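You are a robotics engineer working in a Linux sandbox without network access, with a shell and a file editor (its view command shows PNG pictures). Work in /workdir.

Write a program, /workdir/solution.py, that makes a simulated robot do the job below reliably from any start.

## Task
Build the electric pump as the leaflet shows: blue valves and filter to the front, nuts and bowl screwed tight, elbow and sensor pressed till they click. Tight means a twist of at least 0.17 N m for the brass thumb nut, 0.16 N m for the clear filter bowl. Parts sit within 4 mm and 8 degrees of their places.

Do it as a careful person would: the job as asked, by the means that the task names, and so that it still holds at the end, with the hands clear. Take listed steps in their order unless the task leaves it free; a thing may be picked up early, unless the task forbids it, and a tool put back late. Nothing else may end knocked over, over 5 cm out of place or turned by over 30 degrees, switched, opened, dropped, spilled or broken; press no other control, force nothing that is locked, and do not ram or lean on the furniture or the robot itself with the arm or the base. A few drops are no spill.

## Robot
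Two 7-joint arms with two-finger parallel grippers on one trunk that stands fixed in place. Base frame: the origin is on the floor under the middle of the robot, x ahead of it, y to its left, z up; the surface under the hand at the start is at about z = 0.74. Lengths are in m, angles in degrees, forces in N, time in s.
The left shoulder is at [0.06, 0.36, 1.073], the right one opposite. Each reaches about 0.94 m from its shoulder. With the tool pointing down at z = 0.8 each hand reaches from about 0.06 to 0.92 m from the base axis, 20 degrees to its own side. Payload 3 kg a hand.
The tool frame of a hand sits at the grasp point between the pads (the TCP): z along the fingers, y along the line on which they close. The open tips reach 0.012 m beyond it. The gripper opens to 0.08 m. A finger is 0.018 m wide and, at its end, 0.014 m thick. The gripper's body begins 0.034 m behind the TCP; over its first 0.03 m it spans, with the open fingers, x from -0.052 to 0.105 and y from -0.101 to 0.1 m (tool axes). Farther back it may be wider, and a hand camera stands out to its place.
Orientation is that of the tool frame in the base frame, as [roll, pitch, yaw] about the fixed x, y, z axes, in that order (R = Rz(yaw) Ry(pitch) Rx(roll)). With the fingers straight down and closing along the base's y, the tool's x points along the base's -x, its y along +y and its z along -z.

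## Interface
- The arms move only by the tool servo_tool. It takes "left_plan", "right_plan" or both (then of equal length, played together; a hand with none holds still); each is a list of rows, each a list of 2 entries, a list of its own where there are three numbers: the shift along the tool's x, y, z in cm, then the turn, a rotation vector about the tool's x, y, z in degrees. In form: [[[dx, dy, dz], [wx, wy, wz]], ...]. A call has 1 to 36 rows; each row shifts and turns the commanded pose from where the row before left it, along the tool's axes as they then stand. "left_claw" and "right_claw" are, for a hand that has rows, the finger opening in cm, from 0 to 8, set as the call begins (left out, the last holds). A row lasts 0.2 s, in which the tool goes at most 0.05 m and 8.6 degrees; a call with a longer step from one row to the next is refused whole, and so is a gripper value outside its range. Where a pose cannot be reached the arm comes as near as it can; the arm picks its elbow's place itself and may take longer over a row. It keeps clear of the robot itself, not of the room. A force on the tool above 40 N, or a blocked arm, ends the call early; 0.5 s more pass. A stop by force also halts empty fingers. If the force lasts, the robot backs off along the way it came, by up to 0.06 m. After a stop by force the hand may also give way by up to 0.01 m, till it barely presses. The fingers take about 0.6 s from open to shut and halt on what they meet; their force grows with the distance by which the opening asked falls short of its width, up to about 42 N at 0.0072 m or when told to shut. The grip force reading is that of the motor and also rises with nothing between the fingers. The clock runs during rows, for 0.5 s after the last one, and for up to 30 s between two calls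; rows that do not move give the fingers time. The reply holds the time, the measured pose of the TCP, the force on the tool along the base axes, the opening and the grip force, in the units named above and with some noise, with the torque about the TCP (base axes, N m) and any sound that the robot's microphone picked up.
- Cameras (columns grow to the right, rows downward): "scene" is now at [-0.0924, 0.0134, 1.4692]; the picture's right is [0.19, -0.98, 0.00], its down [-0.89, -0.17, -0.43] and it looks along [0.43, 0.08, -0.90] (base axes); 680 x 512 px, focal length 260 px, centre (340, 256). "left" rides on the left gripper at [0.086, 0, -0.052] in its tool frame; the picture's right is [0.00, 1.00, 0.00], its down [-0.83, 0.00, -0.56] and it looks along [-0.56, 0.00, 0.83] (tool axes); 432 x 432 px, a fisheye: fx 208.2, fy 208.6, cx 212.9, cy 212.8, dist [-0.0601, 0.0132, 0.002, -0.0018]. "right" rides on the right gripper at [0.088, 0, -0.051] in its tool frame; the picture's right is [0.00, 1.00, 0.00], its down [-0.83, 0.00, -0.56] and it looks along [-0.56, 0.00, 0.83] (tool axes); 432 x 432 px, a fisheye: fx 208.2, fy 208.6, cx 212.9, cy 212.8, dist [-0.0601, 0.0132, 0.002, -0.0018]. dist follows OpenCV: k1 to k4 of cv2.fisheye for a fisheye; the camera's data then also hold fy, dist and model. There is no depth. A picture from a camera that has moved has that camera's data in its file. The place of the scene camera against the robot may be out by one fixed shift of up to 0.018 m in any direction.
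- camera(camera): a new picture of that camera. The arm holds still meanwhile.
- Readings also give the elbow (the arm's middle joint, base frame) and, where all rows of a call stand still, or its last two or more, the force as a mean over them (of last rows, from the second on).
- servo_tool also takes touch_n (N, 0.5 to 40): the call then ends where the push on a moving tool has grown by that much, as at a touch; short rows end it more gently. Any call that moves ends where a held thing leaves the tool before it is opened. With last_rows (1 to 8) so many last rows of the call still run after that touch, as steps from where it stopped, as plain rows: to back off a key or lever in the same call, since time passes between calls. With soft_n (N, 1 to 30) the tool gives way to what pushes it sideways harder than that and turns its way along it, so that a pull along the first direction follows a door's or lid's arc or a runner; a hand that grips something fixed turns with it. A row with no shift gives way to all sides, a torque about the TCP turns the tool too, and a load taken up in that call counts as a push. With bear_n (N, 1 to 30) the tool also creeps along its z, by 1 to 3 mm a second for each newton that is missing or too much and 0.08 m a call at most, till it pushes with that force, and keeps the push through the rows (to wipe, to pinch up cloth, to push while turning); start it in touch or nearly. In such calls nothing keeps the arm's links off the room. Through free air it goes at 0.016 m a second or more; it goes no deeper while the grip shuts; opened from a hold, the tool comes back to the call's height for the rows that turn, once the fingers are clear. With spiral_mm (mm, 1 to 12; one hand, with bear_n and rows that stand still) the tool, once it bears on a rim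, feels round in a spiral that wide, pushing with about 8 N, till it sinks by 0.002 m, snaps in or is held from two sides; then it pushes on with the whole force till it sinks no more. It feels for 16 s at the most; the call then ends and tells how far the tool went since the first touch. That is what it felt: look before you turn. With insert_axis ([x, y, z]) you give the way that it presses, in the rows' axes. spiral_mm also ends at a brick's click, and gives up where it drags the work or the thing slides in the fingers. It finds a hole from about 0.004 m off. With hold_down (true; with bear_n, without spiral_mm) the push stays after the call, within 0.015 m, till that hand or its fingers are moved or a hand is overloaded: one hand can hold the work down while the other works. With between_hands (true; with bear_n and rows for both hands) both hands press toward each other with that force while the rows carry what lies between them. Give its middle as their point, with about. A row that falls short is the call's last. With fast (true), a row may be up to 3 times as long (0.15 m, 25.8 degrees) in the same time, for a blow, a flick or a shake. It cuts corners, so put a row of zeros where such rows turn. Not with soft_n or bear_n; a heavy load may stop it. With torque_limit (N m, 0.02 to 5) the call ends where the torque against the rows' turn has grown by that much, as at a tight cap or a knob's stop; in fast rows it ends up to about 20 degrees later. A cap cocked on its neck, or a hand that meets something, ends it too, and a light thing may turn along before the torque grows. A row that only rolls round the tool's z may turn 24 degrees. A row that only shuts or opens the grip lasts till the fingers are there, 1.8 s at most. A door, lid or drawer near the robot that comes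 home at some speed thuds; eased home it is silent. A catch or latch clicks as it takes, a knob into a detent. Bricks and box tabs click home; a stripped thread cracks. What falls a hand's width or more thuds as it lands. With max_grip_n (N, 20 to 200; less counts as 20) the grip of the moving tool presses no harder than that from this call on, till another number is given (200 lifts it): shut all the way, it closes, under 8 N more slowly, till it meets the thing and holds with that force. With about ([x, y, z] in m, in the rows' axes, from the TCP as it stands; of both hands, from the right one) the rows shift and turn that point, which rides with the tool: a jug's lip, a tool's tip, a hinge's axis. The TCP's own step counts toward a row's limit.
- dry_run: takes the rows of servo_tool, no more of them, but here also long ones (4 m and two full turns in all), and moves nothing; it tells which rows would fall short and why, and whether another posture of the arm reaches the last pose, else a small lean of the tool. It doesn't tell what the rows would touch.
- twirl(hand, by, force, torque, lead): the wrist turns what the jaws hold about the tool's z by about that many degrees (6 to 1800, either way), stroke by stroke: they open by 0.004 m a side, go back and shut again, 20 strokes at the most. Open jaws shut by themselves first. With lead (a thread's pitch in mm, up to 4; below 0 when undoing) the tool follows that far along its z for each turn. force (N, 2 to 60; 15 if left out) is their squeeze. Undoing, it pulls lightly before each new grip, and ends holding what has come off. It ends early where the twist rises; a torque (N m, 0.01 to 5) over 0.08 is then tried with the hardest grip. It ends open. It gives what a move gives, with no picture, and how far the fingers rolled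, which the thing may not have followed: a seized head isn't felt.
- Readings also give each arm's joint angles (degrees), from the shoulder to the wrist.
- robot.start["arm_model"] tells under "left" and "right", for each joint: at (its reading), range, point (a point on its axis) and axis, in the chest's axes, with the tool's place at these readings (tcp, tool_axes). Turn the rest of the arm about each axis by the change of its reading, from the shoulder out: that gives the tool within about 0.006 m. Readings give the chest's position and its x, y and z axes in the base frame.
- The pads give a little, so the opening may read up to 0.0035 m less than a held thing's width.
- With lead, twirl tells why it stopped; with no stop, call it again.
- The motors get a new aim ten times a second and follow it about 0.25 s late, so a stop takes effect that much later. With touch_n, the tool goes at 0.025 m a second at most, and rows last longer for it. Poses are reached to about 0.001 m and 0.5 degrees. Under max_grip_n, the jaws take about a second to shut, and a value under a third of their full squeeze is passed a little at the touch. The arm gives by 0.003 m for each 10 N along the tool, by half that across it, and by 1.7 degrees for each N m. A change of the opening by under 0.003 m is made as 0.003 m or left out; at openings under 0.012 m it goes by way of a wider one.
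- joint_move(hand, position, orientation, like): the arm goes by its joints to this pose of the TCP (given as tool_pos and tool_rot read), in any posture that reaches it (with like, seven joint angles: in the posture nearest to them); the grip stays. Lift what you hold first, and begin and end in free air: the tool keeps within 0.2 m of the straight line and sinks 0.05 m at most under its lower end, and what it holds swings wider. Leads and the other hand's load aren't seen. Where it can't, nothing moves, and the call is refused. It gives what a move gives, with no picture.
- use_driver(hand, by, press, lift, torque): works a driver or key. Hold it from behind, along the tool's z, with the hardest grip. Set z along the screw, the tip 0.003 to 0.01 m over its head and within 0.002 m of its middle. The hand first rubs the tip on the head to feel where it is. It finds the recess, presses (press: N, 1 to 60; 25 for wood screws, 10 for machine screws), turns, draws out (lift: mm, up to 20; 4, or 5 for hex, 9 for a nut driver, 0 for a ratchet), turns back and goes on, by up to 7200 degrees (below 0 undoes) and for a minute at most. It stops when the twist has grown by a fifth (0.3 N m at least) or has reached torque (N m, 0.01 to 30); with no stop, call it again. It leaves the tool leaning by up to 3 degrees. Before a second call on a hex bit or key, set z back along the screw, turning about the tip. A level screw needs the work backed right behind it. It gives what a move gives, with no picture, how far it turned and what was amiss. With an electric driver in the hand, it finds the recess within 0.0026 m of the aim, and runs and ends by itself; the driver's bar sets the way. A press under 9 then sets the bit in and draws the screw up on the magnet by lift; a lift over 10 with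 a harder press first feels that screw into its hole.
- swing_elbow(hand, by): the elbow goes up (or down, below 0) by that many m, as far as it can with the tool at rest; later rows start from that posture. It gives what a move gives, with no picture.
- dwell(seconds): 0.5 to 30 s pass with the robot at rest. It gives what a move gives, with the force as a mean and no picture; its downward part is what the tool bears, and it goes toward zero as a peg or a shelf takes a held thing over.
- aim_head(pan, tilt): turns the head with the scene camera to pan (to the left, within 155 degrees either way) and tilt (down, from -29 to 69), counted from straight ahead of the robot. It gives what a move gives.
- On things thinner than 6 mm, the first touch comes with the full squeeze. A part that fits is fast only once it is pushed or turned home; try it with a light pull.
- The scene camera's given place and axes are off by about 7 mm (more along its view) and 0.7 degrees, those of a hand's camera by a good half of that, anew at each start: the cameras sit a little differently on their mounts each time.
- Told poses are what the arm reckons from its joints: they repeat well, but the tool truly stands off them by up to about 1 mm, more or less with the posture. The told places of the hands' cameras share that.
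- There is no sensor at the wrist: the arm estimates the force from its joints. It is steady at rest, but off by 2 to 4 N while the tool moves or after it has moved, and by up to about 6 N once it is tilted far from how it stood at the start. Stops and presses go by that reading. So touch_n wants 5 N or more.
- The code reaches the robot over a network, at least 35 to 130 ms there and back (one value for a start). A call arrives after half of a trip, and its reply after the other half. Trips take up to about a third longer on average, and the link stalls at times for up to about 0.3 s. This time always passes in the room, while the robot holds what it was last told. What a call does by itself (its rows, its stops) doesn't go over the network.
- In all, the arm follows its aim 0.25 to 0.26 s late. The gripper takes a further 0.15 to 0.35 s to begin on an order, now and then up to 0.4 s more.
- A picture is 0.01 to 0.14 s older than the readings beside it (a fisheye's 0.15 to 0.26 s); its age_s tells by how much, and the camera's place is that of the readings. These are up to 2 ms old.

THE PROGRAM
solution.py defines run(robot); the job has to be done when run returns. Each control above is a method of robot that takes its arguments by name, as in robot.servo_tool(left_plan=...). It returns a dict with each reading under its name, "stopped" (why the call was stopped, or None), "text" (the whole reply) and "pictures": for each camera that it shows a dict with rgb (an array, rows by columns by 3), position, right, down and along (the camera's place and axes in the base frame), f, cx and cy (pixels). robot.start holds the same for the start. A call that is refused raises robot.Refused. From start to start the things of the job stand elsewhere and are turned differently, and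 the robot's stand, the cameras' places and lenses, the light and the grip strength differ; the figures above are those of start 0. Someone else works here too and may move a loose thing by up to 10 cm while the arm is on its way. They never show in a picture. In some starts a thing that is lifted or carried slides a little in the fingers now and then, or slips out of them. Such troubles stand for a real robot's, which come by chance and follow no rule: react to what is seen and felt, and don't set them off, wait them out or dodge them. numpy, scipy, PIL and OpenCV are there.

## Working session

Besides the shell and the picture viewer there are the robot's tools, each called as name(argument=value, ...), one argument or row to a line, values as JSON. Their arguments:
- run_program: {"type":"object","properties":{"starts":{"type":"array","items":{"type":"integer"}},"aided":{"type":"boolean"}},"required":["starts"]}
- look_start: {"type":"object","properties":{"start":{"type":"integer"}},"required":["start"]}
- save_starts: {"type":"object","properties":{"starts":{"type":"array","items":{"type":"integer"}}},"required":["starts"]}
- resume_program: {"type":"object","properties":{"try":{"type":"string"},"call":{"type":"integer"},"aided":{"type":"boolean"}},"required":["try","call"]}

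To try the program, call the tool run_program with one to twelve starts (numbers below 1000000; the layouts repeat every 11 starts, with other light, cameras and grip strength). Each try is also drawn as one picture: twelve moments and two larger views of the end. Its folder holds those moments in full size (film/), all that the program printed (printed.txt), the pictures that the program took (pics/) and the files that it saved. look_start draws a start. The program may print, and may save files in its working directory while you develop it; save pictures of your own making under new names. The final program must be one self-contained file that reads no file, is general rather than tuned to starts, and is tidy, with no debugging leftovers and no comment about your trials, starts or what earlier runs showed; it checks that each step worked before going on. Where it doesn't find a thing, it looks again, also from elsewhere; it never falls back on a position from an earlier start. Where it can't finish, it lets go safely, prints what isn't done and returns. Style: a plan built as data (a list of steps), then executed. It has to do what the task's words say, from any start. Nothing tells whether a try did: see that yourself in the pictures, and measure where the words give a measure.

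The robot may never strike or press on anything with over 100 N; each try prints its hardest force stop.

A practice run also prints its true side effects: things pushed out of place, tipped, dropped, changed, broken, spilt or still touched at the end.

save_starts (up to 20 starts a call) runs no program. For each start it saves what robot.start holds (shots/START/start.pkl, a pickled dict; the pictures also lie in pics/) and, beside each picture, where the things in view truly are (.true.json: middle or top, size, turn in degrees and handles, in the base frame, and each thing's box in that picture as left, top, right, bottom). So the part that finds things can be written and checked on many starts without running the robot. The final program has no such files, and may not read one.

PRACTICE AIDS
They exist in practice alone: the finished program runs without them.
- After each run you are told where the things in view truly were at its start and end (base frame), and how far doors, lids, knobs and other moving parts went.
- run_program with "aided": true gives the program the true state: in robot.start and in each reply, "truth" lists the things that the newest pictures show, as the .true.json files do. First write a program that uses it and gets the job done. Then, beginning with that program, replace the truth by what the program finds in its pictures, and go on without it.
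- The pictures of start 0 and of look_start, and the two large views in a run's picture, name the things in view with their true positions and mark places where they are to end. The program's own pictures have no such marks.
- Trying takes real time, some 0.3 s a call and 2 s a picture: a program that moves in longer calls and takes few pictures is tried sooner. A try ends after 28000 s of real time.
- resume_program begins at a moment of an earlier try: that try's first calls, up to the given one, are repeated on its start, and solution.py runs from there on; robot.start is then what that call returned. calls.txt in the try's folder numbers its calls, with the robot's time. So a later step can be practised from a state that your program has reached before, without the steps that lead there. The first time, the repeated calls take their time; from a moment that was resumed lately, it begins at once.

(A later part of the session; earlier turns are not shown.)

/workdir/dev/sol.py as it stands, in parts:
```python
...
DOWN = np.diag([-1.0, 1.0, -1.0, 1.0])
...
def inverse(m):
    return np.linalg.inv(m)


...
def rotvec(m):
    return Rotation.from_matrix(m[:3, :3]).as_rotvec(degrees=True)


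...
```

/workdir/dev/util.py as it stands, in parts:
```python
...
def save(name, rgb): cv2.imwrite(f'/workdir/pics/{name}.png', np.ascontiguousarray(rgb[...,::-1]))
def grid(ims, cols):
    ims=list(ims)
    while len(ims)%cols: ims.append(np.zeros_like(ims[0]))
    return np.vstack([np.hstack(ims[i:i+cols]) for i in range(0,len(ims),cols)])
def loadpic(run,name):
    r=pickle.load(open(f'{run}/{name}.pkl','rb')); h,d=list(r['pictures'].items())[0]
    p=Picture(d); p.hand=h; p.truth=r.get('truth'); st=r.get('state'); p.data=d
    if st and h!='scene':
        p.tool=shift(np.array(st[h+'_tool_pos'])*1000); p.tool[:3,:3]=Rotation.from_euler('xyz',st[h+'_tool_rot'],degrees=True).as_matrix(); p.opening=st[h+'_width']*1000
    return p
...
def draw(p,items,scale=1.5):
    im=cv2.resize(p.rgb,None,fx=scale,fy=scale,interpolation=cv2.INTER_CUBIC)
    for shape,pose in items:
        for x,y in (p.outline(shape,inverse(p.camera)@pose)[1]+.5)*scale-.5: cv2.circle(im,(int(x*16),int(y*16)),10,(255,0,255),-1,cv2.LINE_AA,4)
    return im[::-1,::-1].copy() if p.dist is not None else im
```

run_program(
  starts=[308,309,310,311,312,313,314,315,316,317,318],
  aided=true,
)

```text
start 308: the program ran to its end; ended at 46 s after 41 calls; force stops 0; side effects: none; picture: runs/013_start308/film.png
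truly, at the start (base frame, m): brass drive hub middle [0.642, 0.124, 0.748], turned -164.0 degrees; steel bearing middle [0.321, 0.017, 0.745], turned 134.0 degrees; grey drive housing middle [0.379, 0.153, 0.75], turned 95.0 degrees; black diaphragm middle [0.609, -0.03, 0.758], turned -90.0 degrees; orange piston middle [0.699, -0.171, 0.747], turned -136.0 degrees; orange piston middle [0.546, -0.106, 0.755], turned -2.0 degrees; cream valve plate middle [0.403, 0.329, 0.749], turned 86.0 degrees; blue inlet valve middle [0.387, 0.033, 0.755], turned -26.0 degrees; blue inlet valve middle [0.379, -0.1, 0.758], turned -90.0 degrees; red outlet valve middle [0.379, -0.045, 0.758], turned -90.0 degrees; red outlet valve middle [0.379, -0.155, 0.758], turned -90.0 degrees; black pump head middle [0.43, 0.482, 0.756], turned 70.0 degrees; gauze filter middle [0.584, -0.125, 0.766], turned -90.0 degrees; brass thumb nut middle [0.439, -0.125, 0.755], turned -90.0 degrees; brass thumb nut middle [0.504, -0.125, 0.755], turned -90.0 degrees; clear filter bowl middle [0.557, -0.181, 0.766], turned -16.0 degrees
truly, at the end (base frame, m): brass drive hub middle [0.642, 0.124, 0.748], turned -164.0 degrees; steel bearing middle [0.321, 0.017, 0.745], turned 134.0 degrees; grey drive housing middle [0.379, 0.153, 0.75], turned 95.0 degrees; black diaphragm middle [0.609, -0.03, 0.758], turned -90.0 degrees; orange piston middle [0.699, -0.171, 0.747], turned -136.0 degrees; orange piston middle [0.546, -0.106, 0.755], turned -2.0 degrees; cream valve plate middle [0.403, 0.329, 0.749], turned 86.0 degrees; blue inlet valve middle [0.387, 0.033, 0.755], turned -26.0 degrees; blue inlet valve middle [0.379, -0.1, 0.758], turned -90.0 degrees; red outlet valve middle [0.379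, -0.045, 0.758], turned -90.0 degrees; red outlet valve middle [0.379, -0.155, 0.758], turned -90.0 degrees; black pump head middle [0.43, 0.482, 0.756], turned 70.0 degrees; gauze filter middle [0.584, -0.125, 0.766], turned -90.0 degrees; brass thumb nut middle [0.439, -0.125, 0.755], turned -90.0 degrees; brass thumb nut middle [0.504, -0.125, 0.755], turned -90.0 degrees; clear filter bowl middle [0.557, -0.181, 0.766], turned -16.0 degrees
0 17 things

start 309: the program ran to its end; ended at 50 s after 41 calls; force stops 0; side effects: none; picture: runs/013_start309/film.png
truly, at the start (base frame, m): brass drive hub middle [0.586, 0.16, 0.748], turned 25.0 degrees; steel bearing middle [0.85, 0.168, 0.745], turned 16.0 degrees; grey drive housing middle [0.571, 0.256, 0.75], turned 33.0 degrees; black diaphragm middle [0.847, 0.013, 0.758], turned -90.0 degrees; orange piston middle [0.609, -0.231, 0.747], turned 99.0 degrees; orange piston middle [0.592, -0.15, 0.755], turned -127.0 degrees; cream valve plate middle [0.674, 0.391, 0.749], turned -99.0 degrees; blue inlet valve middle [0.617, 0.052, 0.758], turned -90.0 degrees; blue inlet valve middle [0.617, -0.058, 0.758], turned -90.0 degrees; red outlet valve middle [0.617, -0.003, 0.758], turned -90.0 degrees; red outlet valve middle [0.617, -0.113, 0.758], turned -90.0 degrees; black pump head middle [0.625, 0.609, 0.756], turned 151.0 degrees; gauze filter middle [0.822, -0.082, 0.766], turned -90.0 degrees; brass thumb nut middle [0.677, -0.082, 0.755], turned -90.0 degrees; brass thumb nut middle [0.742, -0.082, 0.755], turned -90.0 degrees; clear filter bowl middle [0.86, -0.157, 0.766], turned 158.0 degrees
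truly, at the end (base frame, m): brass drive hub middle [0.586, 0.16, 0.748], turned 25.0 degrees; steel bearing middle [0.85, 0.168, 0.745], turned 16.0 degrees; grey drive housing middle [0.571, 0.256, 0.75], turned 33.0 degrees; black diaphragm middle [0.847, 0.013, 0.758], turned -90.0 degrees; orange piston middle [0.609, -0.231, 0.747], turned 99.0 degrees; orange piston middle [0.592, -0.15, 0.755], turned -127.0 degrees; cream valve plate middle [0.674, 0.391, 0.749], turned -99.0 degrees; black pump head middle [0.625, 0.609, 0.756], turned 151.0 degrees; gauze filter middle [0.822, -0.082, 0.766], turned -90.0 degrees; brass thumb nut middle [0.677, -0.082, 0.755], turned -90.0 degrees; brass thumb nut middle [0.742, -0.082, 0.755], turned -90.0 degrees; clear filter bowl middle [0.86, -0.157, 0.766], turned 158.0 degrees; white hose elbow middle [0.677, -0.158, 0.769], turned -90.0 degrees; green pressure sensor middle [0.742, -0.147, 0.762], turned -90.0 degrees
R4 6 None
1 18 things

start 310: the program ran to its end; ended at 48 s after 41 calls; force stops 0; side effects: none; picture: runs/013_start310/film.png
truly, at the start (base frame, m): brass drive hub middle [0.682, 0.056, 0.748], turned 71.0 degrees; steel bearing middle [0.837, 0.068, 0.745], turned 149.0 degrees; grey drive housing middle [0.607, 0.136, 0.75], turned -107.0 degrees; black diaphragm middle [0.888, -0.056, 0.758], turned -87.0 degrees; orange piston middle [0.634, -0.334, 0.747], turned 139.0 degrees; orange piston middle [0.77, -0.038, 0.755], turned 137.0 degrees; cream valve plate middle [0.647, 0.285, 0.749], turned 20.0 degrees; blue inlet valve middle [0.645, -0.048, 0.757], turned -18.0 degrees; blue inlet valve middle [0.656, -0.122, 0.757], turned -55.0 degrees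; red outlet valve middle [0.659, -0.085, 0.758], turned -87.0 degrees; black pump head middle [0.66, 0.429, 0.756], turned 57.0 degrees; gauze filter middle [0.869, -0.153, 0.766], turned -87.0 degrees; brass thumb nut middle [0.724, -0.161, 0.755], turned -87.0 degrees; brass thumb nut middle [0.789, -0.157, 0.755], turned -87.0 degrees; clear filter bowl middle [0.897, -0.216, 0.766], turned -87.0 degrees; white hose elbow middle [0.728, -0.237, 0.769], turned -87.0 degrees
truly, at the end (base frame, m): brass drive hub middle [0.682, 0.056, 0.748], turned 71.0 degrees; steel bearing middle [0.837, 0.068, 0.745], turned 149.0 degrees; grey drive housing middle [0.607, 0.136, 0.75], turned -107.0 degrees; black diaphragm middle [0.888, -0.056, 0.758], turned -87.0 degrees; orange piston middle [0.634, -0.334, 0.747], turned 139.0 degrees; cream valve plate middle [0.647, 0.285, 0.749], turned 20.0 degrees; black pump head middle [0.66, 0.429, 0.756], turned 57.0 degrees; gauze filter middle [0.869, -0.153, 0.766], turned -87.0 degrees; brass thumb nut middle [0.724, -0.161, 0.755], turned -87.0 degrees; brass thumb nut middle [0.789, -0.157, 0.755], turned -87.0 degrees; clear filter bowl middle [0.897, -0.216, 0.766], turned -87.0 degrees; white hose elbow middle [0.728, -0.237, 0.769], turned -87.0 degrees; green pressure sensor middle [0.793, -0.222, 0.762], turned -87.0 degrees
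R4 2 None
2 18 things

start 311: the program ran to its end; ended at 46 s after 41 calls; force stops 0; side effects: none; picture: runs/013_start311/film.png
truly, at the start (base frame, m): brass drive hub middle [0.656, -0.328, 0.748], turned 139.0 degrees; steel bearing middle [0.902, -0.247, 0.745], turned 93.0 degrees; grey drive housing middle [0.61, 0.256, 0.75], turned -158.0 degrees; black diaphragm middle [0.809, -0.08, 0.758], turned -90.0 degrees; orange piston middle [0.863, -0.197, 0.749], turned 28.0 degrees; orange piston middle [0.803, 0.073, 0.747], turned 99.0 degrees; cream valve plate middle [0.583, 0.089, 0.749], turned 154.0 degrees; blue inlet valve middle [0.579, -0.04, 0.758], turned -90.0 degrees; blue inlet valve middle [0.553, -0.139, 0.755], turned -104.0 degrees; red outlet valve middle [0.579, -0.095, 0.758], turned -90.0 degrees; red outlet valve middle [0.579, -0.205, 0.758], turned -90.0 degrees; black pump head middle [0.641, 0.535, 0.756], turned -16.0 degrees; gauze filter middle [0.784, -0.175, 0.766], turned -90.0 degrees; brass thumb nut middle [0.639, -0.175, 0.755], turned -90.0 degrees; brass thumb nut middle [0.704, -0.175, 0.755], turned -90.0 degrees; clear filter bowl middle [0.809, -0.24, 0.766], turned -90.0 degrees
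truly, at the end (base frame, m): brass drive hub middle [0.656, -0.328, 0.748], turned 139.0 degrees; steel bearing middle [0.902, -0.247, 0.745], turned 93.0 degrees; grey drive housing middle [0.61, 0.256, 0.75], turned -158.0 degrees; black diaphragm middle [0.809, -0.08, 0.758], turned -90.0 degrees; cream valve plate middle [0.583, 0.089, 0.749], turned 154.0 degrees; black pump head middle [0.641, 0.535, 0.756], turned -16.0 degrees; gauze filter middle [0.784, -0.175, 0.766], turned -90.0 degrees; brass thumb nut middle [0.639, -0.175, 0.755], turned -90.0 degrees; brass thumb nut middle [0.704, -0.175, 0.755], turned -90.0 degrees; clear filter bowl middle [0.809, -0.24, 0.766], turned -90.0 degrees; white hose elbow middle [0.639, -0.251, 0.769], turned -90.0 degrees; green pressure sensor middle [0.704, -0.24, 0.762], turned -90.0 degrees
3 18 things

start 312: the program ran to its end; ended at 195 s after 122 calls; force stops 2, the hardest at 40 N; side effects: none; picture: runs/013_start312/film.png
truly, at the start (base frame, m): brass drive hub middle [0.845, -0.149, 0.748], turned 114.0 degrees; steel bearing middle [0.551, 0.152, 0.745], turned -22.0 degrees; grey drive housing middle [0.591, 0.45, 0.75], turned 138.0 degrees; black diaphragm middle [0.759, -0.03, 0.758], turned -90.0 degrees; orange piston middle [0.607, -0.045, 0.755], turned -34.0 degrees; orange piston middle [0.482, 0.085, 0.747], turned 170.0 degrees; cream valve plate middle [0.619, 0.29, 0.749], turned -74.0 degrees; blue inlet valve middle [0.545, 0.015, 0.757], turned 24.0 degrees; blue inlet valve middle [0.529, -0.1, 0.758], turned -90.0 degrees; red outlet valve middle [0.529, -0.045, 0.758], turned -90.0 degrees; red outlet valve middle [0.529, -0.155, 0.758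], turned -90.0 degrees; black pump head middle [0.609, 0.602, 0.756], turned 12.0 degrees; gauze filter middle [0.734, -0.125, 0.766], turned -90.0 degrees; brass thumb nut middle [0.589, -0.125, 0.755], turned -90.0 degrees; brass thumb nut middle [0.654, -0.125, 0.755], turned -90.0 degrees; clear filter bowl middle [0.759, -0.19, 0.766], turned -90.0 degrees
truly, at the end (base frame, m): brass drive hub middle [0.845, -0.149, 0.748], turned 114.0 degrees; steel bearing middle [0.551, 0.152, 0.745], turned -22.0 degrees; grey drive housing middle [0.643, 0.16, 0.851], turned 90.0 degrees; black diaphragm middle [0.759, -0.03, 0.758], turned -90.0 degrees; orange piston middle [0.607, -0.045, 0.755], turned -34.0 degrees; orange piston middle [0.482, 0.085, 0.747], turned 170.0 degrees; cream valve plate middle [0.619, 0.29, 0.749], turned -74.0 degrees; blue inlet valve middle [0.545, 0.015, 0.757], turned 24.0 degrees; red outlet valve middle [0.529, -0.045, 0.758], turned -90.0 degrees; black pump head middle [0.606, 0.622, 0.756], turned 12.0 degrees; gauze filter middle [0.734, -0.125, 0.766], turned -90.0 degrees; brass thumb nut middle [0.589, -0.125, 0.755], turned -90.0 degrees; brass thumb nut middle [0.654, -0.125, 0.755], turned -90.0 degrees; clear filter bowl middle [0.759, -0.19, 0.766], turned -90.0 degrees; white hose elbow middle [0.882, 0.068, 0.76], turned -81.0 degrees; green pressure sensor middle [0.646, 0.161, 0.871], turned -90.0 degrees
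4 18 things
   truth grey drive housing [-0.8 -1.1 10. ] [0.104, 0.056, 0.02] 90.0 0 [ 0. 20.]
== elb left lean 0 0 grip [ 0.    0.   35.96] -90.0
 shut t 119.8 [ 589.4 -190.3  785.2]  w 20.9 g 37.9 F [1.3 0.2 1.2] 
 press 10 t 131.8 [684.6 159.5 890. ] err [ -0.5    0.3  -20.46] [-0.2  0.5 -0.1] w 20.9 g 38.1 F [ 1.1 -1.2  1.5] 
     [] [0.13, 0.22, 0.17] {}
 press 18 t 134.0 [685.6 159.2 872.6] err [  0.5    0.   -37.86] [-0.2  0.8 -0.1] w 21.0 g 38.2 F [-4.4  0.7 17.1] 
     [] [0.16, 0.46, 0.06] {}
 press 26 t 136.1 [686.2 159.1 872.6] err [  1.1   -0.1  -37.86] [-0.2  0.9 -0.1] w 21.0 g 37.9 F [-6.8  1.3 25.9] 
     [] [0.19, 0.6, 0.02] {}
== sen right lean 0 0 grip [ 0.   0.  27.7] -90.0
 shut t 159.2 [ 653.5 -189.7  773.7]  w 24.9 g 37.9 F [-1.9  0.7  1.6] 
 press 10 t 170.7 [643.5 158.8 888.4] err [ -0.6  -0.4 -19.3] [-0.2 -0.   0.1] w 24.9 g 37.6 F [-1.2 -0.8  2. ] 
     [] [0.04, -0.3, 0.13] {}
 press 18 t 171.7 [644.1 159.2 885.9] err [  0.    0.  -21.8] [-0.1 -0.   0.1] w 24.9 g 38.2 F [-0.2 -1.9  0.5] stopped in row 2 (right hand): the force on the tool passed its limit at 40 N (the readings are from after the stop); the commanded pose is now the measured one
     ['stops so far: 1, the hardest at 40 N', 'stopped in row 2 (right hand): the force on the tool passed its limit at 40 N (the readings are from after the stop); the commanded pose is now the measured one'] [0.14, -0.25, 0.01] {}
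 press 26 t 173.0 [645.2 160.9 886.2] err [  1.1   1.7 -21.5] [-0.1 -0.5  0.1] w 24.9 g 38.5 F [-1.8 -2.8 -1.1] stopped in row 4 (right hand): the force on the tool passed its limit at 40 N (the readings are from after the stop); the commanded pose is now the measured one
     ['stops so far: 2, the hardest at 40 N', 'stopped in row 4 (right hand): the force on the tool passed its limit at 40 N (the readings are from after the stop); the commanded pose is now the measured one'] [0.22, -0.24, -0.05] {}

start 313: the program ran to its end; ended at 49 s after 41 calls; force stops 0; side effects: none; picture: runs/013_start313/film.png
truly, at the start (base frame, m): brass drive hub middle [0.597, -0.302, 0.754], turned 171.0 degrees; steel bearing middle [0.761, -0.016, 0.752], turned -113.0 degrees; grey drive housing middle [0.668, 0.323, 0.75], turned -69.0 degrees; black diaphragm middle [0.84, -0.093, 0.758], turned -88.0 degrees; orange piston middle [0.792, 0.091, 0.747], turned -79.0 degrees; orange piston middle [0.533, -0.085, 0.747], turned 67.0 degrees; cream valve plate middle [0.576, 0.106, 0.749], turned 136.0 degrees; blue inlet valve middle [0.609, -0.06, 0.758], turned -88.0 degrees; blue inlet valve middle [0.613, -0.17, 0.758], turned -88.0 degrees; red outlet valve middle [0.611, -0.115, 0.758], turned -88.0 degrees; red outlet valve middle [0.614, -0.225, 0.758], turned -88.0 degrees; black pump head middle [0.62, 0.551, 0.756], turned 47.0 degrees; gauze filter middle [0.818, -0.189, 0.766], turned -88.0 degrees; brass thumb nut middle [0.674, -0.193, 0.755], turned -88.0 degrees; brass thumb nut middle [0.74, -0.209, 0.755], turned -103.0 degrees; clear filter bowl middle [0.845, -0.253, 0.766], turned -88.0 degrees
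truly, at the end (base frame, m): brass drive hub middle [0.597, -0.302, 0.754], turned 171.0 degrees; steel bearing middle [0.761, -0.016, 0.752], turned -113.0 degrees; grey drive housing middle [0.668, 0.323, 0.75], turned -69.0 degrees; black diaphragm middle [0.84, -0.093, 0.758], turned -88.0 degrees; orange piston middle [0.533, -0.085, 0.747], turned 67.0 degrees; cream valve plate middle [0.576, 0.106, 0.749], turned 136.0 degrees; black pump head middle [0.62, 0.551, 0.756], turned 47.0 degrees; gauze filter middle [0.818, -0.189, 0.766], turned -88.0 degrees; brass thumb nut middle [0.674, -0.193, 0.755], turned -88.0 degrees; brass thumb nut middle [0.74, -0.209, 0.755], turned -103.0 degrees; clear filter bowl middle [0.845, -0.253, 0.766], turned -88.0 degrees; white hose elbow middle [0.676, -0.269, 0.769], turned -88.0 degrees; green pressure sensor middle [0.741, -0.256, 0.762], turned -88.0 degrees
5 18 things

start 314: the program ran to its end; ended at 191 s after 118 calls; force stops 2, the hardest at 40 N; side effects: none; picture: runs/013_start314/film.png
truly, at the start (base frame, m): brass drive hub middle [0.445, 0.089, 0.748], turned -145.0 degrees; steel bearing middle [0.796, -0.093, 0.745], turned -13.0 degrees; grey drive housing middle [0.486, 0.277, 0.75], turned -107.0 degrees; black diaphragm middle [0.709, -0.03, 0.758], turned -90.0 degrees; orange piston middle [0.415, -0.006, 0.747], turned -176.0 degrees; orange piston middle [0.587, -0.303, 0.747], turned -161.0 degrees; cream valve plate middle [0.607, 0.344, 0.749], turned -89.0 degrees; blue inlet valve middle [0.479, 0.01, 0.758], turned -90.0 degrees; blue inlet valve middle [0.479, -0.1, 0.758], turned -90.0 degrees; red outlet valve middle [0.461, -0.029,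 0.755], turned 43.0 degrees; red outlet valve middle [0.479, -0.155, 0.758], turned -90.0 degrees; black pump head middle [0.534, 0.527, 0.756], turned 15.0 degrees; gauze filter middle [0.711, -0.117, 0.766], turned -25.0 degrees; brass thumb nut middle [0.539, -0.125, 0.755], turned -90.0 degrees; brass thumb nut middle [0.604, -0.125, 0.755], turned -90.0 degrees; clear filter bowl middle [0.709, -0.19, 0.766], turned -90.0 degrees
truly, at the end (base frame, m): brass drive hub middle [0.445, 0.089, 0.748], turned -145.0 degrees; steel bearing middle [0.796, -0.093, 0.745], turned -13.0 degrees; grey drive housing middle [0.594, 0.16, 0.851], turned -90.0 degrees; black diaphragm middle [0.709, -0.03, 0.758], turned -90.0 degrees; orange piston middle [0.415, -0.006, 0.747], turned -176.0 degrees; orange piston middle [0.587, -0.303, 0.747], turned -161.0 degrees; cream valve plate middle [0.607, 0.344, 0.749], turned -89.0 degrees; blue inlet valve middle [0.479, 0.01, 0.758], turned -90.0 degrees; red outlet valve middle [0.461, -0.029, 0.756], turned 43.0 degrees; black pump head middle [0.534, 0.528, 0.756], turned 15.0 degrees; gauze filter middle [0.711, -0.117, 0.766], turned -25.0 degrees; brass thumb nut middle [0.539, -0.125, 0.755], turned -90.0 degrees; brass thumb nut middle [0.604, -0.125, 0.755], turned -90.0 degrees; clear filter bowl middle [0.709, -0.19, 0.766], turned -90.0 degrees; white hose elbow middle [0.803, 0.063, 0.749], turned 39.0 degrees; green pressure sensor middle [0.604, 0.159, 0.869], turned -89.0 degrees
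6 18 things
   truth grey drive housing [ 0.   0.9 10. ] [0.104, 0.056, 0.02] -90.0 0 [ 0. 20.]
== elb left lean 0 0 grip [ 0.    0.   35.96] -90.0
 shut t 124.8 [ 538.8 -190.4  784.9]  w 21.1 g 29.3 F [-0.5  0.5  0.3] 
 press 10 t 137.5 [634.8 160.  877.2] err [ -0.3    0.   -33.26] [-0.2  0.2 -0. ] w 21.1 g 28.9 F [0.5 2.5 1. ] 
     [] [-0.13, -0.03, -0.07] {}
 press 18 t 139.7 [635.3 159.5 873. ] err [  0.2   -0.5  -37.46] [-0.2  0.4 -0. ] w 21.1 g 28.8 F [-6.3  4.  16.7] 
     [] [0.05, 0.31, -0.11] {}
 press 26 t 141.9 [635.3 159.5 872.9] err [  0.2   -0.5  -37.56] [-0.2  0.5 -0. ] w 21.1 g 28.7 F [-9.8  5.2 26.8] 
     [] [0.08, 0.52, -0.11] {}
== sen left lean 0 0 grip [ 0.   0.  27.7] -90.0
 shut t 161.8 [ 603.5 -190.5  774.1]  w 25.0 g 29.1 F [-0.8  2.   1.4] 
 press 10 t 173.8 [594.5 160.2 887. ] err [  0.4   0.2 -20.7] [-0.  -0.2 -0.1] w 25.0 g 29.3 F [1.1 1.9 4.6] 
     [] [-0.37, 0.03, -0.19] {}
 press 18 t 174.7 [594.6 160.1 887.1] err [  0.5   0.1 -20.6] [-0.1 -0.4 -0.2] w 25.0 g 29.2 F [0.4 0.4 0.2] stopped in row 2 (left hand): the force on the tool passed its limit at 40 N (the readings are from after the stop); the commanded pose is now the measured one
     ['stops so far: 1, the hardest at 40 N', 'stopped in row 2 (left hand): the force on the tool passed its limit at 40 N (the readings are from after the stop); the commanded pose is now the measured one'] [-0.03, -0.02, -0.21] {}
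 press 26 t 175.9 [595.3 160.4 886.7] err [  1.2   0.4 -21. ] [ 0. -1.  0.] w 25.0 g 29.1 F [-1.4  3.1  1.3] stopped in row 3 (left hand): the force on the tool passed its limit at 40 N (the readings are from after the stop); the commanded pose is now the measured one
     ['stops so far: 2, the hardest at 40 N', 'stopped in row 3 (left hand): the force on the tool passed its limit at 40 N (the readings are from after the stop); the commanded pose is now the measured one'] [-0.31, -0.07, -0.22] {}

start 315: the program ran to its end; ended at 152 s after 103 calls; force stops 0; side effects: none; picture: runs/013_start315/film.png
truly, at the start (base frame, m): brass drive hub middle [0.5, 0.29, 0.748], turned 127.0 degrees; steel bearing middle [0.368, 0.223, 0.745], turned -115.0 degrees; grey drive housing middle [0.347, 0.33, 0.75], turned -104.0 degrees; black diaphragm middle [0.601, -0.022, 0.758], turned -83.0 degrees; orange piston middle [0.592, 0.168, 0.747], turned 127.0 degrees; orange piston middle [0.453, -0.025, 0.755], turned 152.0 degrees; cream valve plate middle [0.465, 0.394, 0.749], turned -107.0 degrees; blue inlet valve middle [0.368, -0.009, 0.758], turned -83.0 degrees; blue inlet valve middle [0.381, -0.118, 0.758], turned -83.0 degrees; red outlet valve middle [0.374, -0.063, 0.758], turned -83.0 degrees; red outlet valve middle [0.385, -0.155, 0.757], turned 114.0 degrees; black pump head middle [0.419, 0.575, 0.756], turned -6.0 degrees; gauze filter middle [0.587, -0.119, 0.766], turned -83.0 degrees; brass thumb nut middle [0.452, -0.125, 0.755], turned 137.0 degrees; brass thumb nut middle [0.508, -0.129, 0.755], turned -83.0 degrees; clear filter bowl middle [0.62, -0.181, 0.766], turned -83.0 degrees
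truly, at the end (base frame, m): brass drive hub middle [0.5, 0.29, 0.748], turned 127.0 degrees; steel bearing middle [0.368, 0.223, 0.745], turned -115.0 degrees; grey drive housing middle [0.494, 0.16, 0.851], turned -90.0 degrees; black diaphragm middle [0.601, -0.022, 0.758], turned -83.0 degrees; orange piston middle [0.596, 0.171, 0.747], turned 156.0 degrees; orange piston middle [0.453, -0.025, 0.755], turned 152.0 degrees; cream valve plate middle [0.465, 0.394, 0.749], turned -107.0 degrees; blue inlet valve middle [0.368, -0.009, 0.758], turned -83.0 degrees; blue inlet valve middle [0.381, -0.118, 0.758], turned -83.0 degrees; red outlet valve middle [0.374, -0.063, 0.758], turned -83.0 degrees; red outlet valve middle [0.385, -0.155, 0.757], turned 114.0 degrees; black pump head middle [0.421, 0.595, 0.756], turned -6.0 degrees; gauze filter middle [0.587, -0.119, 0.766], turned -83.0 degrees; brass thumb nut middle [0.452, -0.125, 0.755], turned 137.0 degrees; brass thumb nut middle [0.508, -0.129, 0.755], turned -83.0 degrees; clear filter bowl middle [0.62, -0.181, 0.766], turned -83.0 degrees
7 17 things
   truth grey drive housing [ 0.  -1.1 10. ] [0.104, 0.056, 0.02] -90.0 0 [ 0. 20.]
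== elb left lean 0 0 grip [ 0.    0.   35.96] -83.0
 shut t 118.0 [ 451.2 -200.2  785.3]  w 20.8 g 43.0 F [-0.1 -1.1 -0.6] 
 press 10 t 129.7 [535.3 159.4 875. ] err [  0.2   -0.6  -35.46] [-0.  -0.2 -0.2] w 20.8 g 42.8 F [-1.4  0.4 -1.2] 
     [] [-0.11, -0.02, 0.1] {}
 press 18 t 131.9 [536.  159.4 873.2] err [  0.9   -0.6  -37.26] [ 0.   0.5 -0.3] w 21.0 g 43.3 F [-7.1  3.3 19.1] 
     [] [-0.04, 0.42, 0.0] {}
 press 26 t 134.1 [535.9 159.4 873.2] err [  0.8   -0.6  -37.26] [-0.1  0.5 -0.3] w 21.0 g 43.1 F [-7.5  3.2 25. ] 
     [] [-0.02, 0.53, -0.01] {}
sen NO PLAN

start 316: the program ran to its end; ended at 40 s after 41 calls; force stops 0; side effects: none; picture: runs/013_start316/film.png
truly, at the start (base frame, m): brass drive hub middle [0.528, 0.146, 0.748], turned 28.0 degrees; steel bearing middle [0.266, 0.063, 0.745], turned 116.0 degrees; grey drive housing middle [0.315, 0.224, 0.75], turned -28.0 degrees; black diaphragm middle [0.559, 0.02, 0.758], turned -90.0 degrees; orange piston middle [0.652, -0.004, 0.747], turned -6.0 degrees; orange piston middle [0.36, 0.117, 0.747], turned 97.0 degrees; cream valve plate middle [0.329, 0.354, 0.749], turned -124.0 degrees; blue inlet valve middle [0.329, 0.06, 0.758], turned -90.0 degrees; blue inlet valve middle [0.329, -0.05, 0.758], turned -90.0 degrees; red outlet valve middle [0.32, 0.028, 0.755], turned -179.0 degrees; red outlet valve middle [0.329, -0.105, 0.758], turned -90.0 degrees; black pump head middle [0.38, 0.56, 0.756], turned -166.0 degrees; gauze filter middle [0.534, -0.075, 0.766], turned -90.0 degrees; brass thumb nut middle [0.389, -0.075, 0.755], turned -90.0 degrees; brass thumb nut middle [0.454, -0.075, 0.755], turned -90.0 degrees; clear filter bowl middle [0.559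, -0.14, 0.766], turned -90.0 degrees
truly, at the end (base frame, m): brass drive hub middle [0.528, 0.146, 0.748], turned 28.0 degrees; steel bearing middle [0.266, 0.063, 0.745], turned 116.0 degrees; grey drive housing middle [0.315, 0.224, 0.75], turned -28.0 degrees; black diaphragm middle [0.559, 0.02, 0.758], turned -90.0 degrees; orange piston middle [0.652, -0.004, 0.747], turned -6.0 degrees; orange piston middle [0.36, 0.117, 0.747], turned 97.0 degrees; cream valve plate middle [0.329, 0.354, 0.749], turned -124.0 degrees; blue inlet valve middle [0.329, 0.06, 0.758], turned -90.0 degrees; blue inlet valve middle [0.329, -0.05, 0.758], turned -90.0 degrees; red outlet valve middle [0.32, 0.028, 0.755], turned -179.0 degrees; red outlet valve middle [0.329, -0.105, 0.758], turned -90.0 degrees; black pump head middle [0.38, 0.56, 0.756], turned -166.0 degrees; gauze filter middle [0.534, -0.075, 0.766], turned -90.0 degrees; brass thumb nut middle [0.389, -0.075, 0.755], turned -90.0 degrees; brass thumb nut middle [0.454, -0.075, 0.755], turned -90.0 degrees; clear filter bowl middle [0.559, -0.14, 0.766], turned -90.0 degrees
L3 2 None
L4 1 None
8 16 things

start 317: the program ran to its end; ended at 49 s after 41 calls; force stops 0; side effects: none; picture: runs/013_start317/film.png
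truly, at the start (base frame, m): brass drive hub middle [0.611, -0.366, 0.748], turned 145.0 degrees; steel bearing middle [0.891, -0.139, 0.745], turned -169.0 degrees; grey drive housing middle [0.593, 0.34, 0.75], turned 42.0 degrees; black diaphragm middle [0.804, -0.074, 0.758], turned -90.0 degrees; orange piston middle [0.596, 0.183, 0.747], turned 38.0 degrees; orange piston middle [0.552, -0.339, 0.747], turned -93.0 degrees; cream valve plate middle [0.828, 0.088, 0.749], turned 172.0 degrees; blue inlet valve middle [0.56, -0.048, 0.757], turned 56.0 degrees; red outlet valve middle [0.574, -0.091, 0.758], turned -90.0 degrees; red outlet valve middle [0.585, -0.224, 0.755], turned -25.0 degrees; black pump head middle [0.595, 0.484, 0.756], turned 86.0 degrees; gauze filter middle [0.779, -0.17, 0.766], turned -90.0 degrees; brass thumb nut middle [0.634, -0.171, 0.755], turned -90.0 degrees; brass thumb nut middle [0.699, -0.17, 0.755], turned -90.0 degrees; clear filter bowl middle [0.813, -0.223, 0.766], turned 111.0 degrees; white hose elbow middle [0.635, -0.246, 0.769], turned -90.0 degrees
truly, at the end (base frame, m): brass drive hub middle [0.611, -0.366, 0.748], turned 145.0 degrees; steel bearing middle [0.891, -0.139, 0.745], turned -169.0 degrees; grey drive housing middle [0.593, 0.34, 0.75], turned 42.0 degrees; black diaphragm middle [0.804, -0.074, 0.758], turned -90.0 degrees; orange piston middle [0.596, 0.183, 0.747], turned 38.0 degrees; orange piston middle [0.552, -0.339, 0.747], turned -93.0 degrees; cream valve plate middle [0.828, 0.088, 0.749], turned 172.0 degrees; black pump head middle [0.595, 0.484, 0.756], turned 86.0 degrees; gauze filter middle [0.779, -0.17, 0.766], turned -90.0 degrees; brass thumb nut middle [0.634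, -0.171, 0.755], turned -90.0 degrees; brass thumb nut middle [0.699, -0.17, 0.755], turned -90.0 degrees; clear filter bowl middle [0.813, -0.223, 0.766], turned 111.0 degrees; white hose elbow middle [0.635, -0.246, 0.769], turned -90.0 degrees; green pressure sensor middle [0.7, -0.235, 0.762], turned -90.0 degrees
9 17 things

start 318: the program ran to its end; ended at 204 s after 120 calls; force stops 0; side effects: none; picture: runs/013_start318/film.png
truly, at the start (base frame, m): brass drive hub middle [0.317, -0.227, 0.748], turned -152.0 degrees; steel bearing middle [0.531, 0.01, 0.753], turned 106.0 degrees; grey drive housing middle [0.359, 0.169, 0.75], turned -74.0 degrees; black diaphragm middle [0.624, -0.035, 0.758], turned -91.0 degrees; orange piston middle [0.625, 0.123, 0.747], turned -10.0 degrees; orange piston middle [0.709, -0.07, 0.747], turned 114.0 degrees; cream valve plate middle [0.335, 0.319, 0.749], turned 81.0 degrees; blue inlet valve middle [0.395, 0.007, 0.758], turned -91.0 degrees; blue inlet valve middle [0.394, -0.103, 0.758], turned -91.0 degrees; red outlet valve middle [0.394, -0.048, 0.758], turned -91.0 degrees; red outlet valve middle [0.393, -0.158, 0.758], turned -91.0 degrees; black pump head middle [0.392, 0.465, 0.756], turned -168.0 degrees; gauze filter middle [0.591, -0.145, 0.766], turned 160.0 degrees; brass thumb nut middle [0.445, -0.143, 0.755], turned 96.0 degrees; brass thumb nut middle [0.519, -0.129, 0.755], turned -91.0 degrees; clear filter bowl middle [0.623, -0.195, 0.766], turned -91.0 degrees
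truly, at the end (base frame, m): brass drive hub middle [0.317, -0.227, 0.748], turned -152.0 degrees; steel bearing middle [0.531, 0.01, 0.753], turned 106.0 degrees; grey drive housing middle [0.494, 0.159, 0.851], turned -89.0 degrees; black diaphragm middle [0.624, -0.035, 0.758], turned -91.0 degrees; orange piston middle [0.625, 0.123, 0.747], turned -10.0 degrees; orange piston middle [0.709, -0.07, 0.747], turned 114.0 degrees; cream valve plate middle [0.335, 0.319, 0.749], turned 81.0 degrees; blue inlet valve middle [0.395, 0.007, 0.758], turned -91.0 degrees; red outlet valve middle [0.394, -0.048, 0.758], turned -91.0 degrees; black pump head middle [0.488, 0.159, 0.877], turned -90.0 degrees; gauze filter middle [0.591, -0.145, 0.766], turned 160.0 degrees; brass thumb nut middle [0.445, -0.143, 0.755], turned 96.0 degrees; brass thumb nut middle [0.519, -0.129, 0.755], turned -91.0 degrees; clear filter bowl middle [0.623, -0.195, 0.766], turned -91.0 degrees; white hose elbow middle [0.536, 0.149, 0.895], turned -90.0 degrees; green pressure sensor middle [0.495, 0.159, 0.895], turned -90.0 degrees
10 18 things
   truth grey drive housing [ 1.  0. 10.] [0.104, 0.056, 0.02] -89.0 0 [ 0. 20.]
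   truth black pump head [ 1. -6. 36.] [0.104, 0.125, 0.032] -90.0 0 [20. 52.]
== elb left lean 0 0 grip [ 0.    0.   35.96] -91.0
 shut t 137.4 [ 453.1 -193.2  786.2]  w 20.9 g 35.0 F [0.7 0.7 0.8] 
 touch t 145.6 [534.8 159.3 923.4] err [-0.2  -0.7  12.94] [ 0.1  0.1 -0.2] w 20.9 g 35.0 F [0.7 1.  0.3] stopped in row 7 (left hand): the force on the tool changed by as much as was asked; the commanded pose now lies on the row's line, as far along as the tool got
 press 10 t 147.8 [535.5 159.5 913.1] err [ 0.5  -0.5   2.64] [-0.2  0.  -0.2] w 20.9 g 34.9 F [-0.7  0.5 10.8] 
     [] [-0.16, 0.18, -0.16] {}
 press 18 t 149.9 [536.2 159.6 911.5] err [ 1.2  -0.4   1.04] [-0.2  0.1 -0.2] w 21.0 g 35.1 F [-2.   1.7 18. ] 
     ['heard: snap'] [-0.07, 0.07, -0.21] {'heard': 'snap'}
 press 26 t 152.1 [536.5 159.5 911.2] err [ 1.5  -0.5   0.74] [-0.3 -0.1 -0.1] w 21.1 g 35.5 F [-2.7  3.7 25.5] 
     [] [-0.01, 0.11, -0.17] {}
   truth white hose elbow [11. 41. 54.] [0.043, 0.022, 0.04] -90.0 0 [34. 74.]
== sen left lean 0 0 grip [ 0.   0.  27.7] -91.0
 shut t 170.3 [ 518.3 -194.6  773. ]  w 24.9 g 34.8 F [-0.6  1.3  1.8] 
 press 10 t 181.7 [494.4 159.3 907.1] err [ 0.4 -0.7 -0.6] [-0.1  0.1 -0.1] w 24.9 g 34.6 F [-1.5  2.5 10. ] 
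     [] [-0.09, 0.1, -0.19] {}
 press 18 t 183.8 [494.7 159.1 906.1] err [ 0.7 -0.9 -1.6] [-0.1  0.  -0.1] w 24.9 g 34.9 F [-3.6  2.4 19.6] 
     ['heard: snap'] [0.04, 0.14, -0.16] {'heard': 'snap'}
 press 26 t 186.0 [494.9 159.  906.1] err [ 0.9 -1.  -1.6] [-0.2 -0.1 -0.1] w 24.9 g 34.8 F [-5.9  3.3 26.3] 
     [] [0.07, 0.18, -0.15] {}
```

```bash
cd /workdir/dev; cat > v1.py <<'E'
from util import *
ims=[]
for s in (312,314,315,318):
    for n in ('hea_pre','hea_held','hea_over'):
        p=loadpic(f'../runs/013_start{s}',n); im=draw(p,[],1); cv2.putText(im,f'{s} {n} w{p.opening:.1f}',(2,12),0,0.45,(255,255,0),1); ims.append(im[:360])
        if n=='hea_held': print(s,p.tool[:3,3].round(1),rotvec(p.tool@inverse(DOWN)).round(0),[ (t['centre'],t['yaw'],t['tilt']) for t in p.truth if 'pump head' in t['name']])
save('g',grid(ims,3))
E
python3 v1.py; grep -n -i "stop\|thud\|heard" ../runs/013_start31[245]/calls.txt | cut -c1-260 | head -20
```

```text
312 [607.6 609.4 798.4] [-1. 10. 12.] [([0.606, 0.622, 0.756], 12.0, 0)]
314 [532.2 534.2 798.9] [-1. 10. 15.] [([0.534, 0.528, 0.756], 15.0, 0)]
315 [420.2 582.2 798.2] [ 1. 10. -6.] [([0.421, 0.595, 0.756], -6.0, 0)]
318 [359.6 451.3 788.8] [ -43.   -5. -162.] [([0.391, 0.466, 0.781], -167.0, 0)]
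```

View /workdir/pics/g.png

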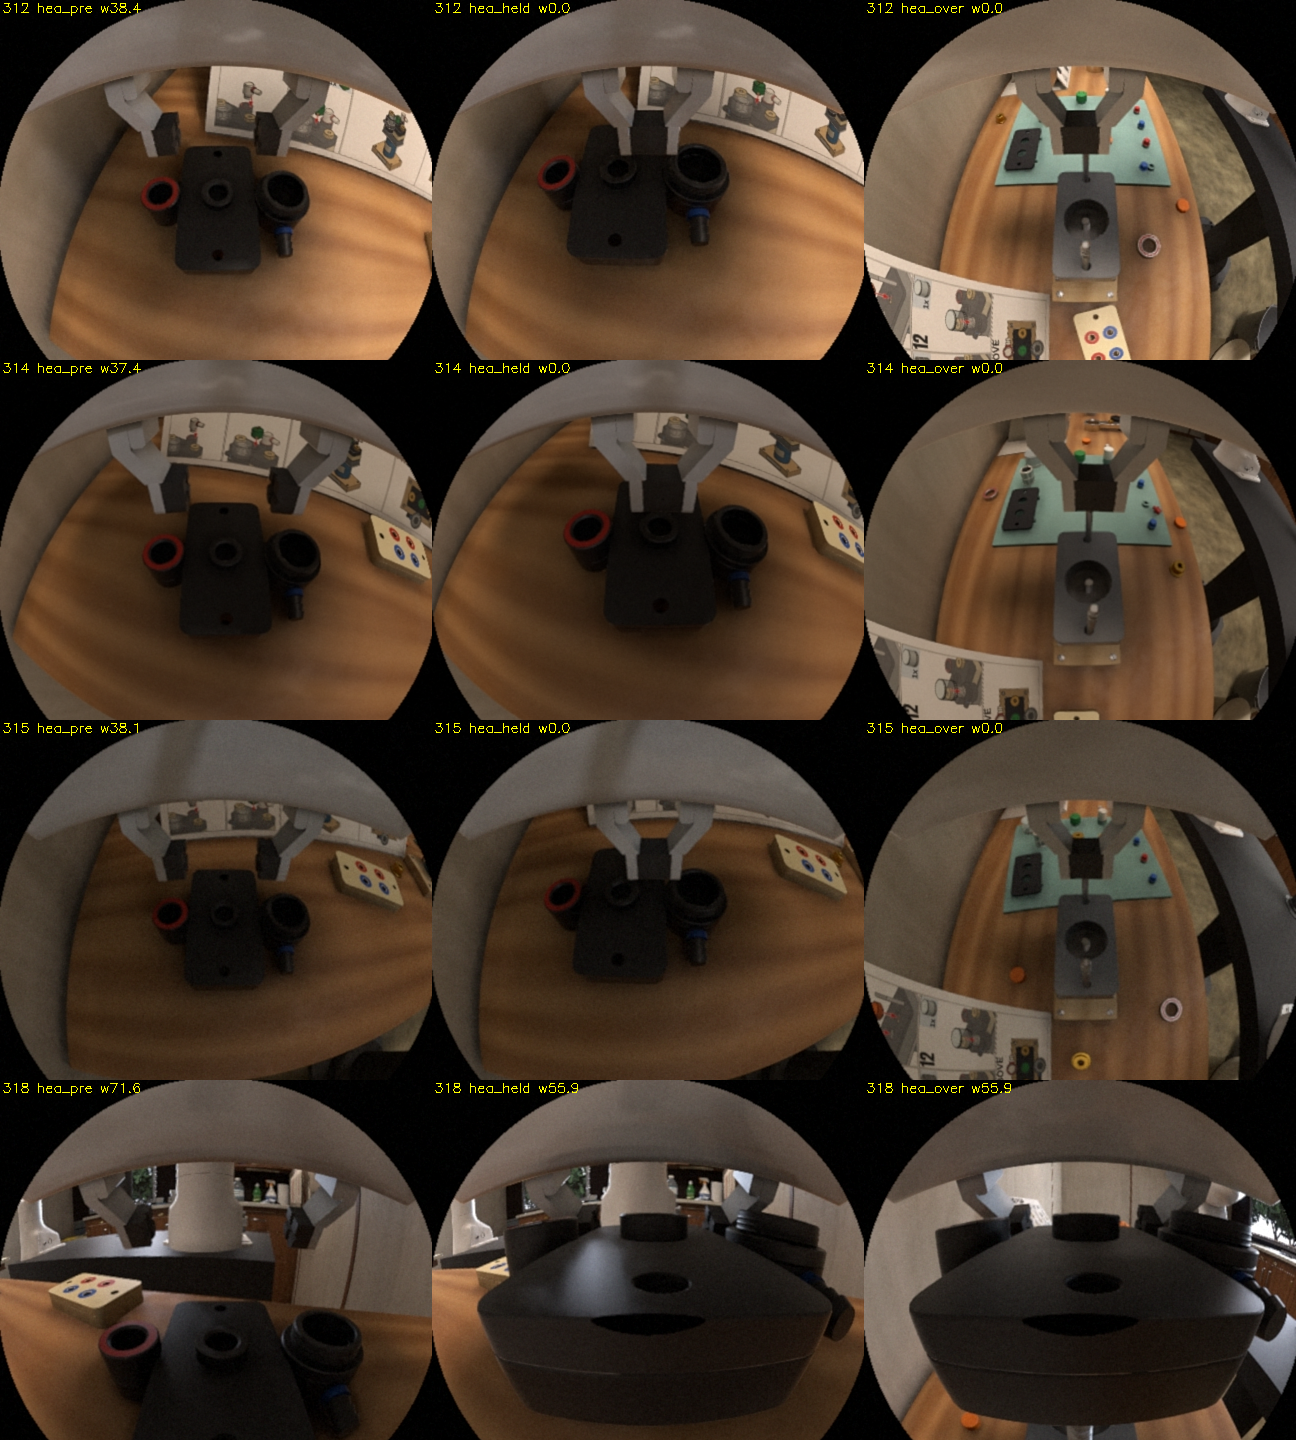

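```bash
cd /workdir
cd dev; cat > v1.py <<'E'
from util import *
ims=[]
for s,names in ((308,'L0 L2 L4 L5 R1 R2 R4 R6'),(317,'L0 L3 L5 R3')):
    for n in names.split():
        p=loadpic(f'../runs/013_start{s}',n); im=draw(p,[],1); cv2.putText(im,f'{s} {n}',(2,12),0,0.45,(255,255,0),1); ims.append(im[50:])
save('g',grid(ims,4))
E
python3 v1.py
```

```text
(no output)
```

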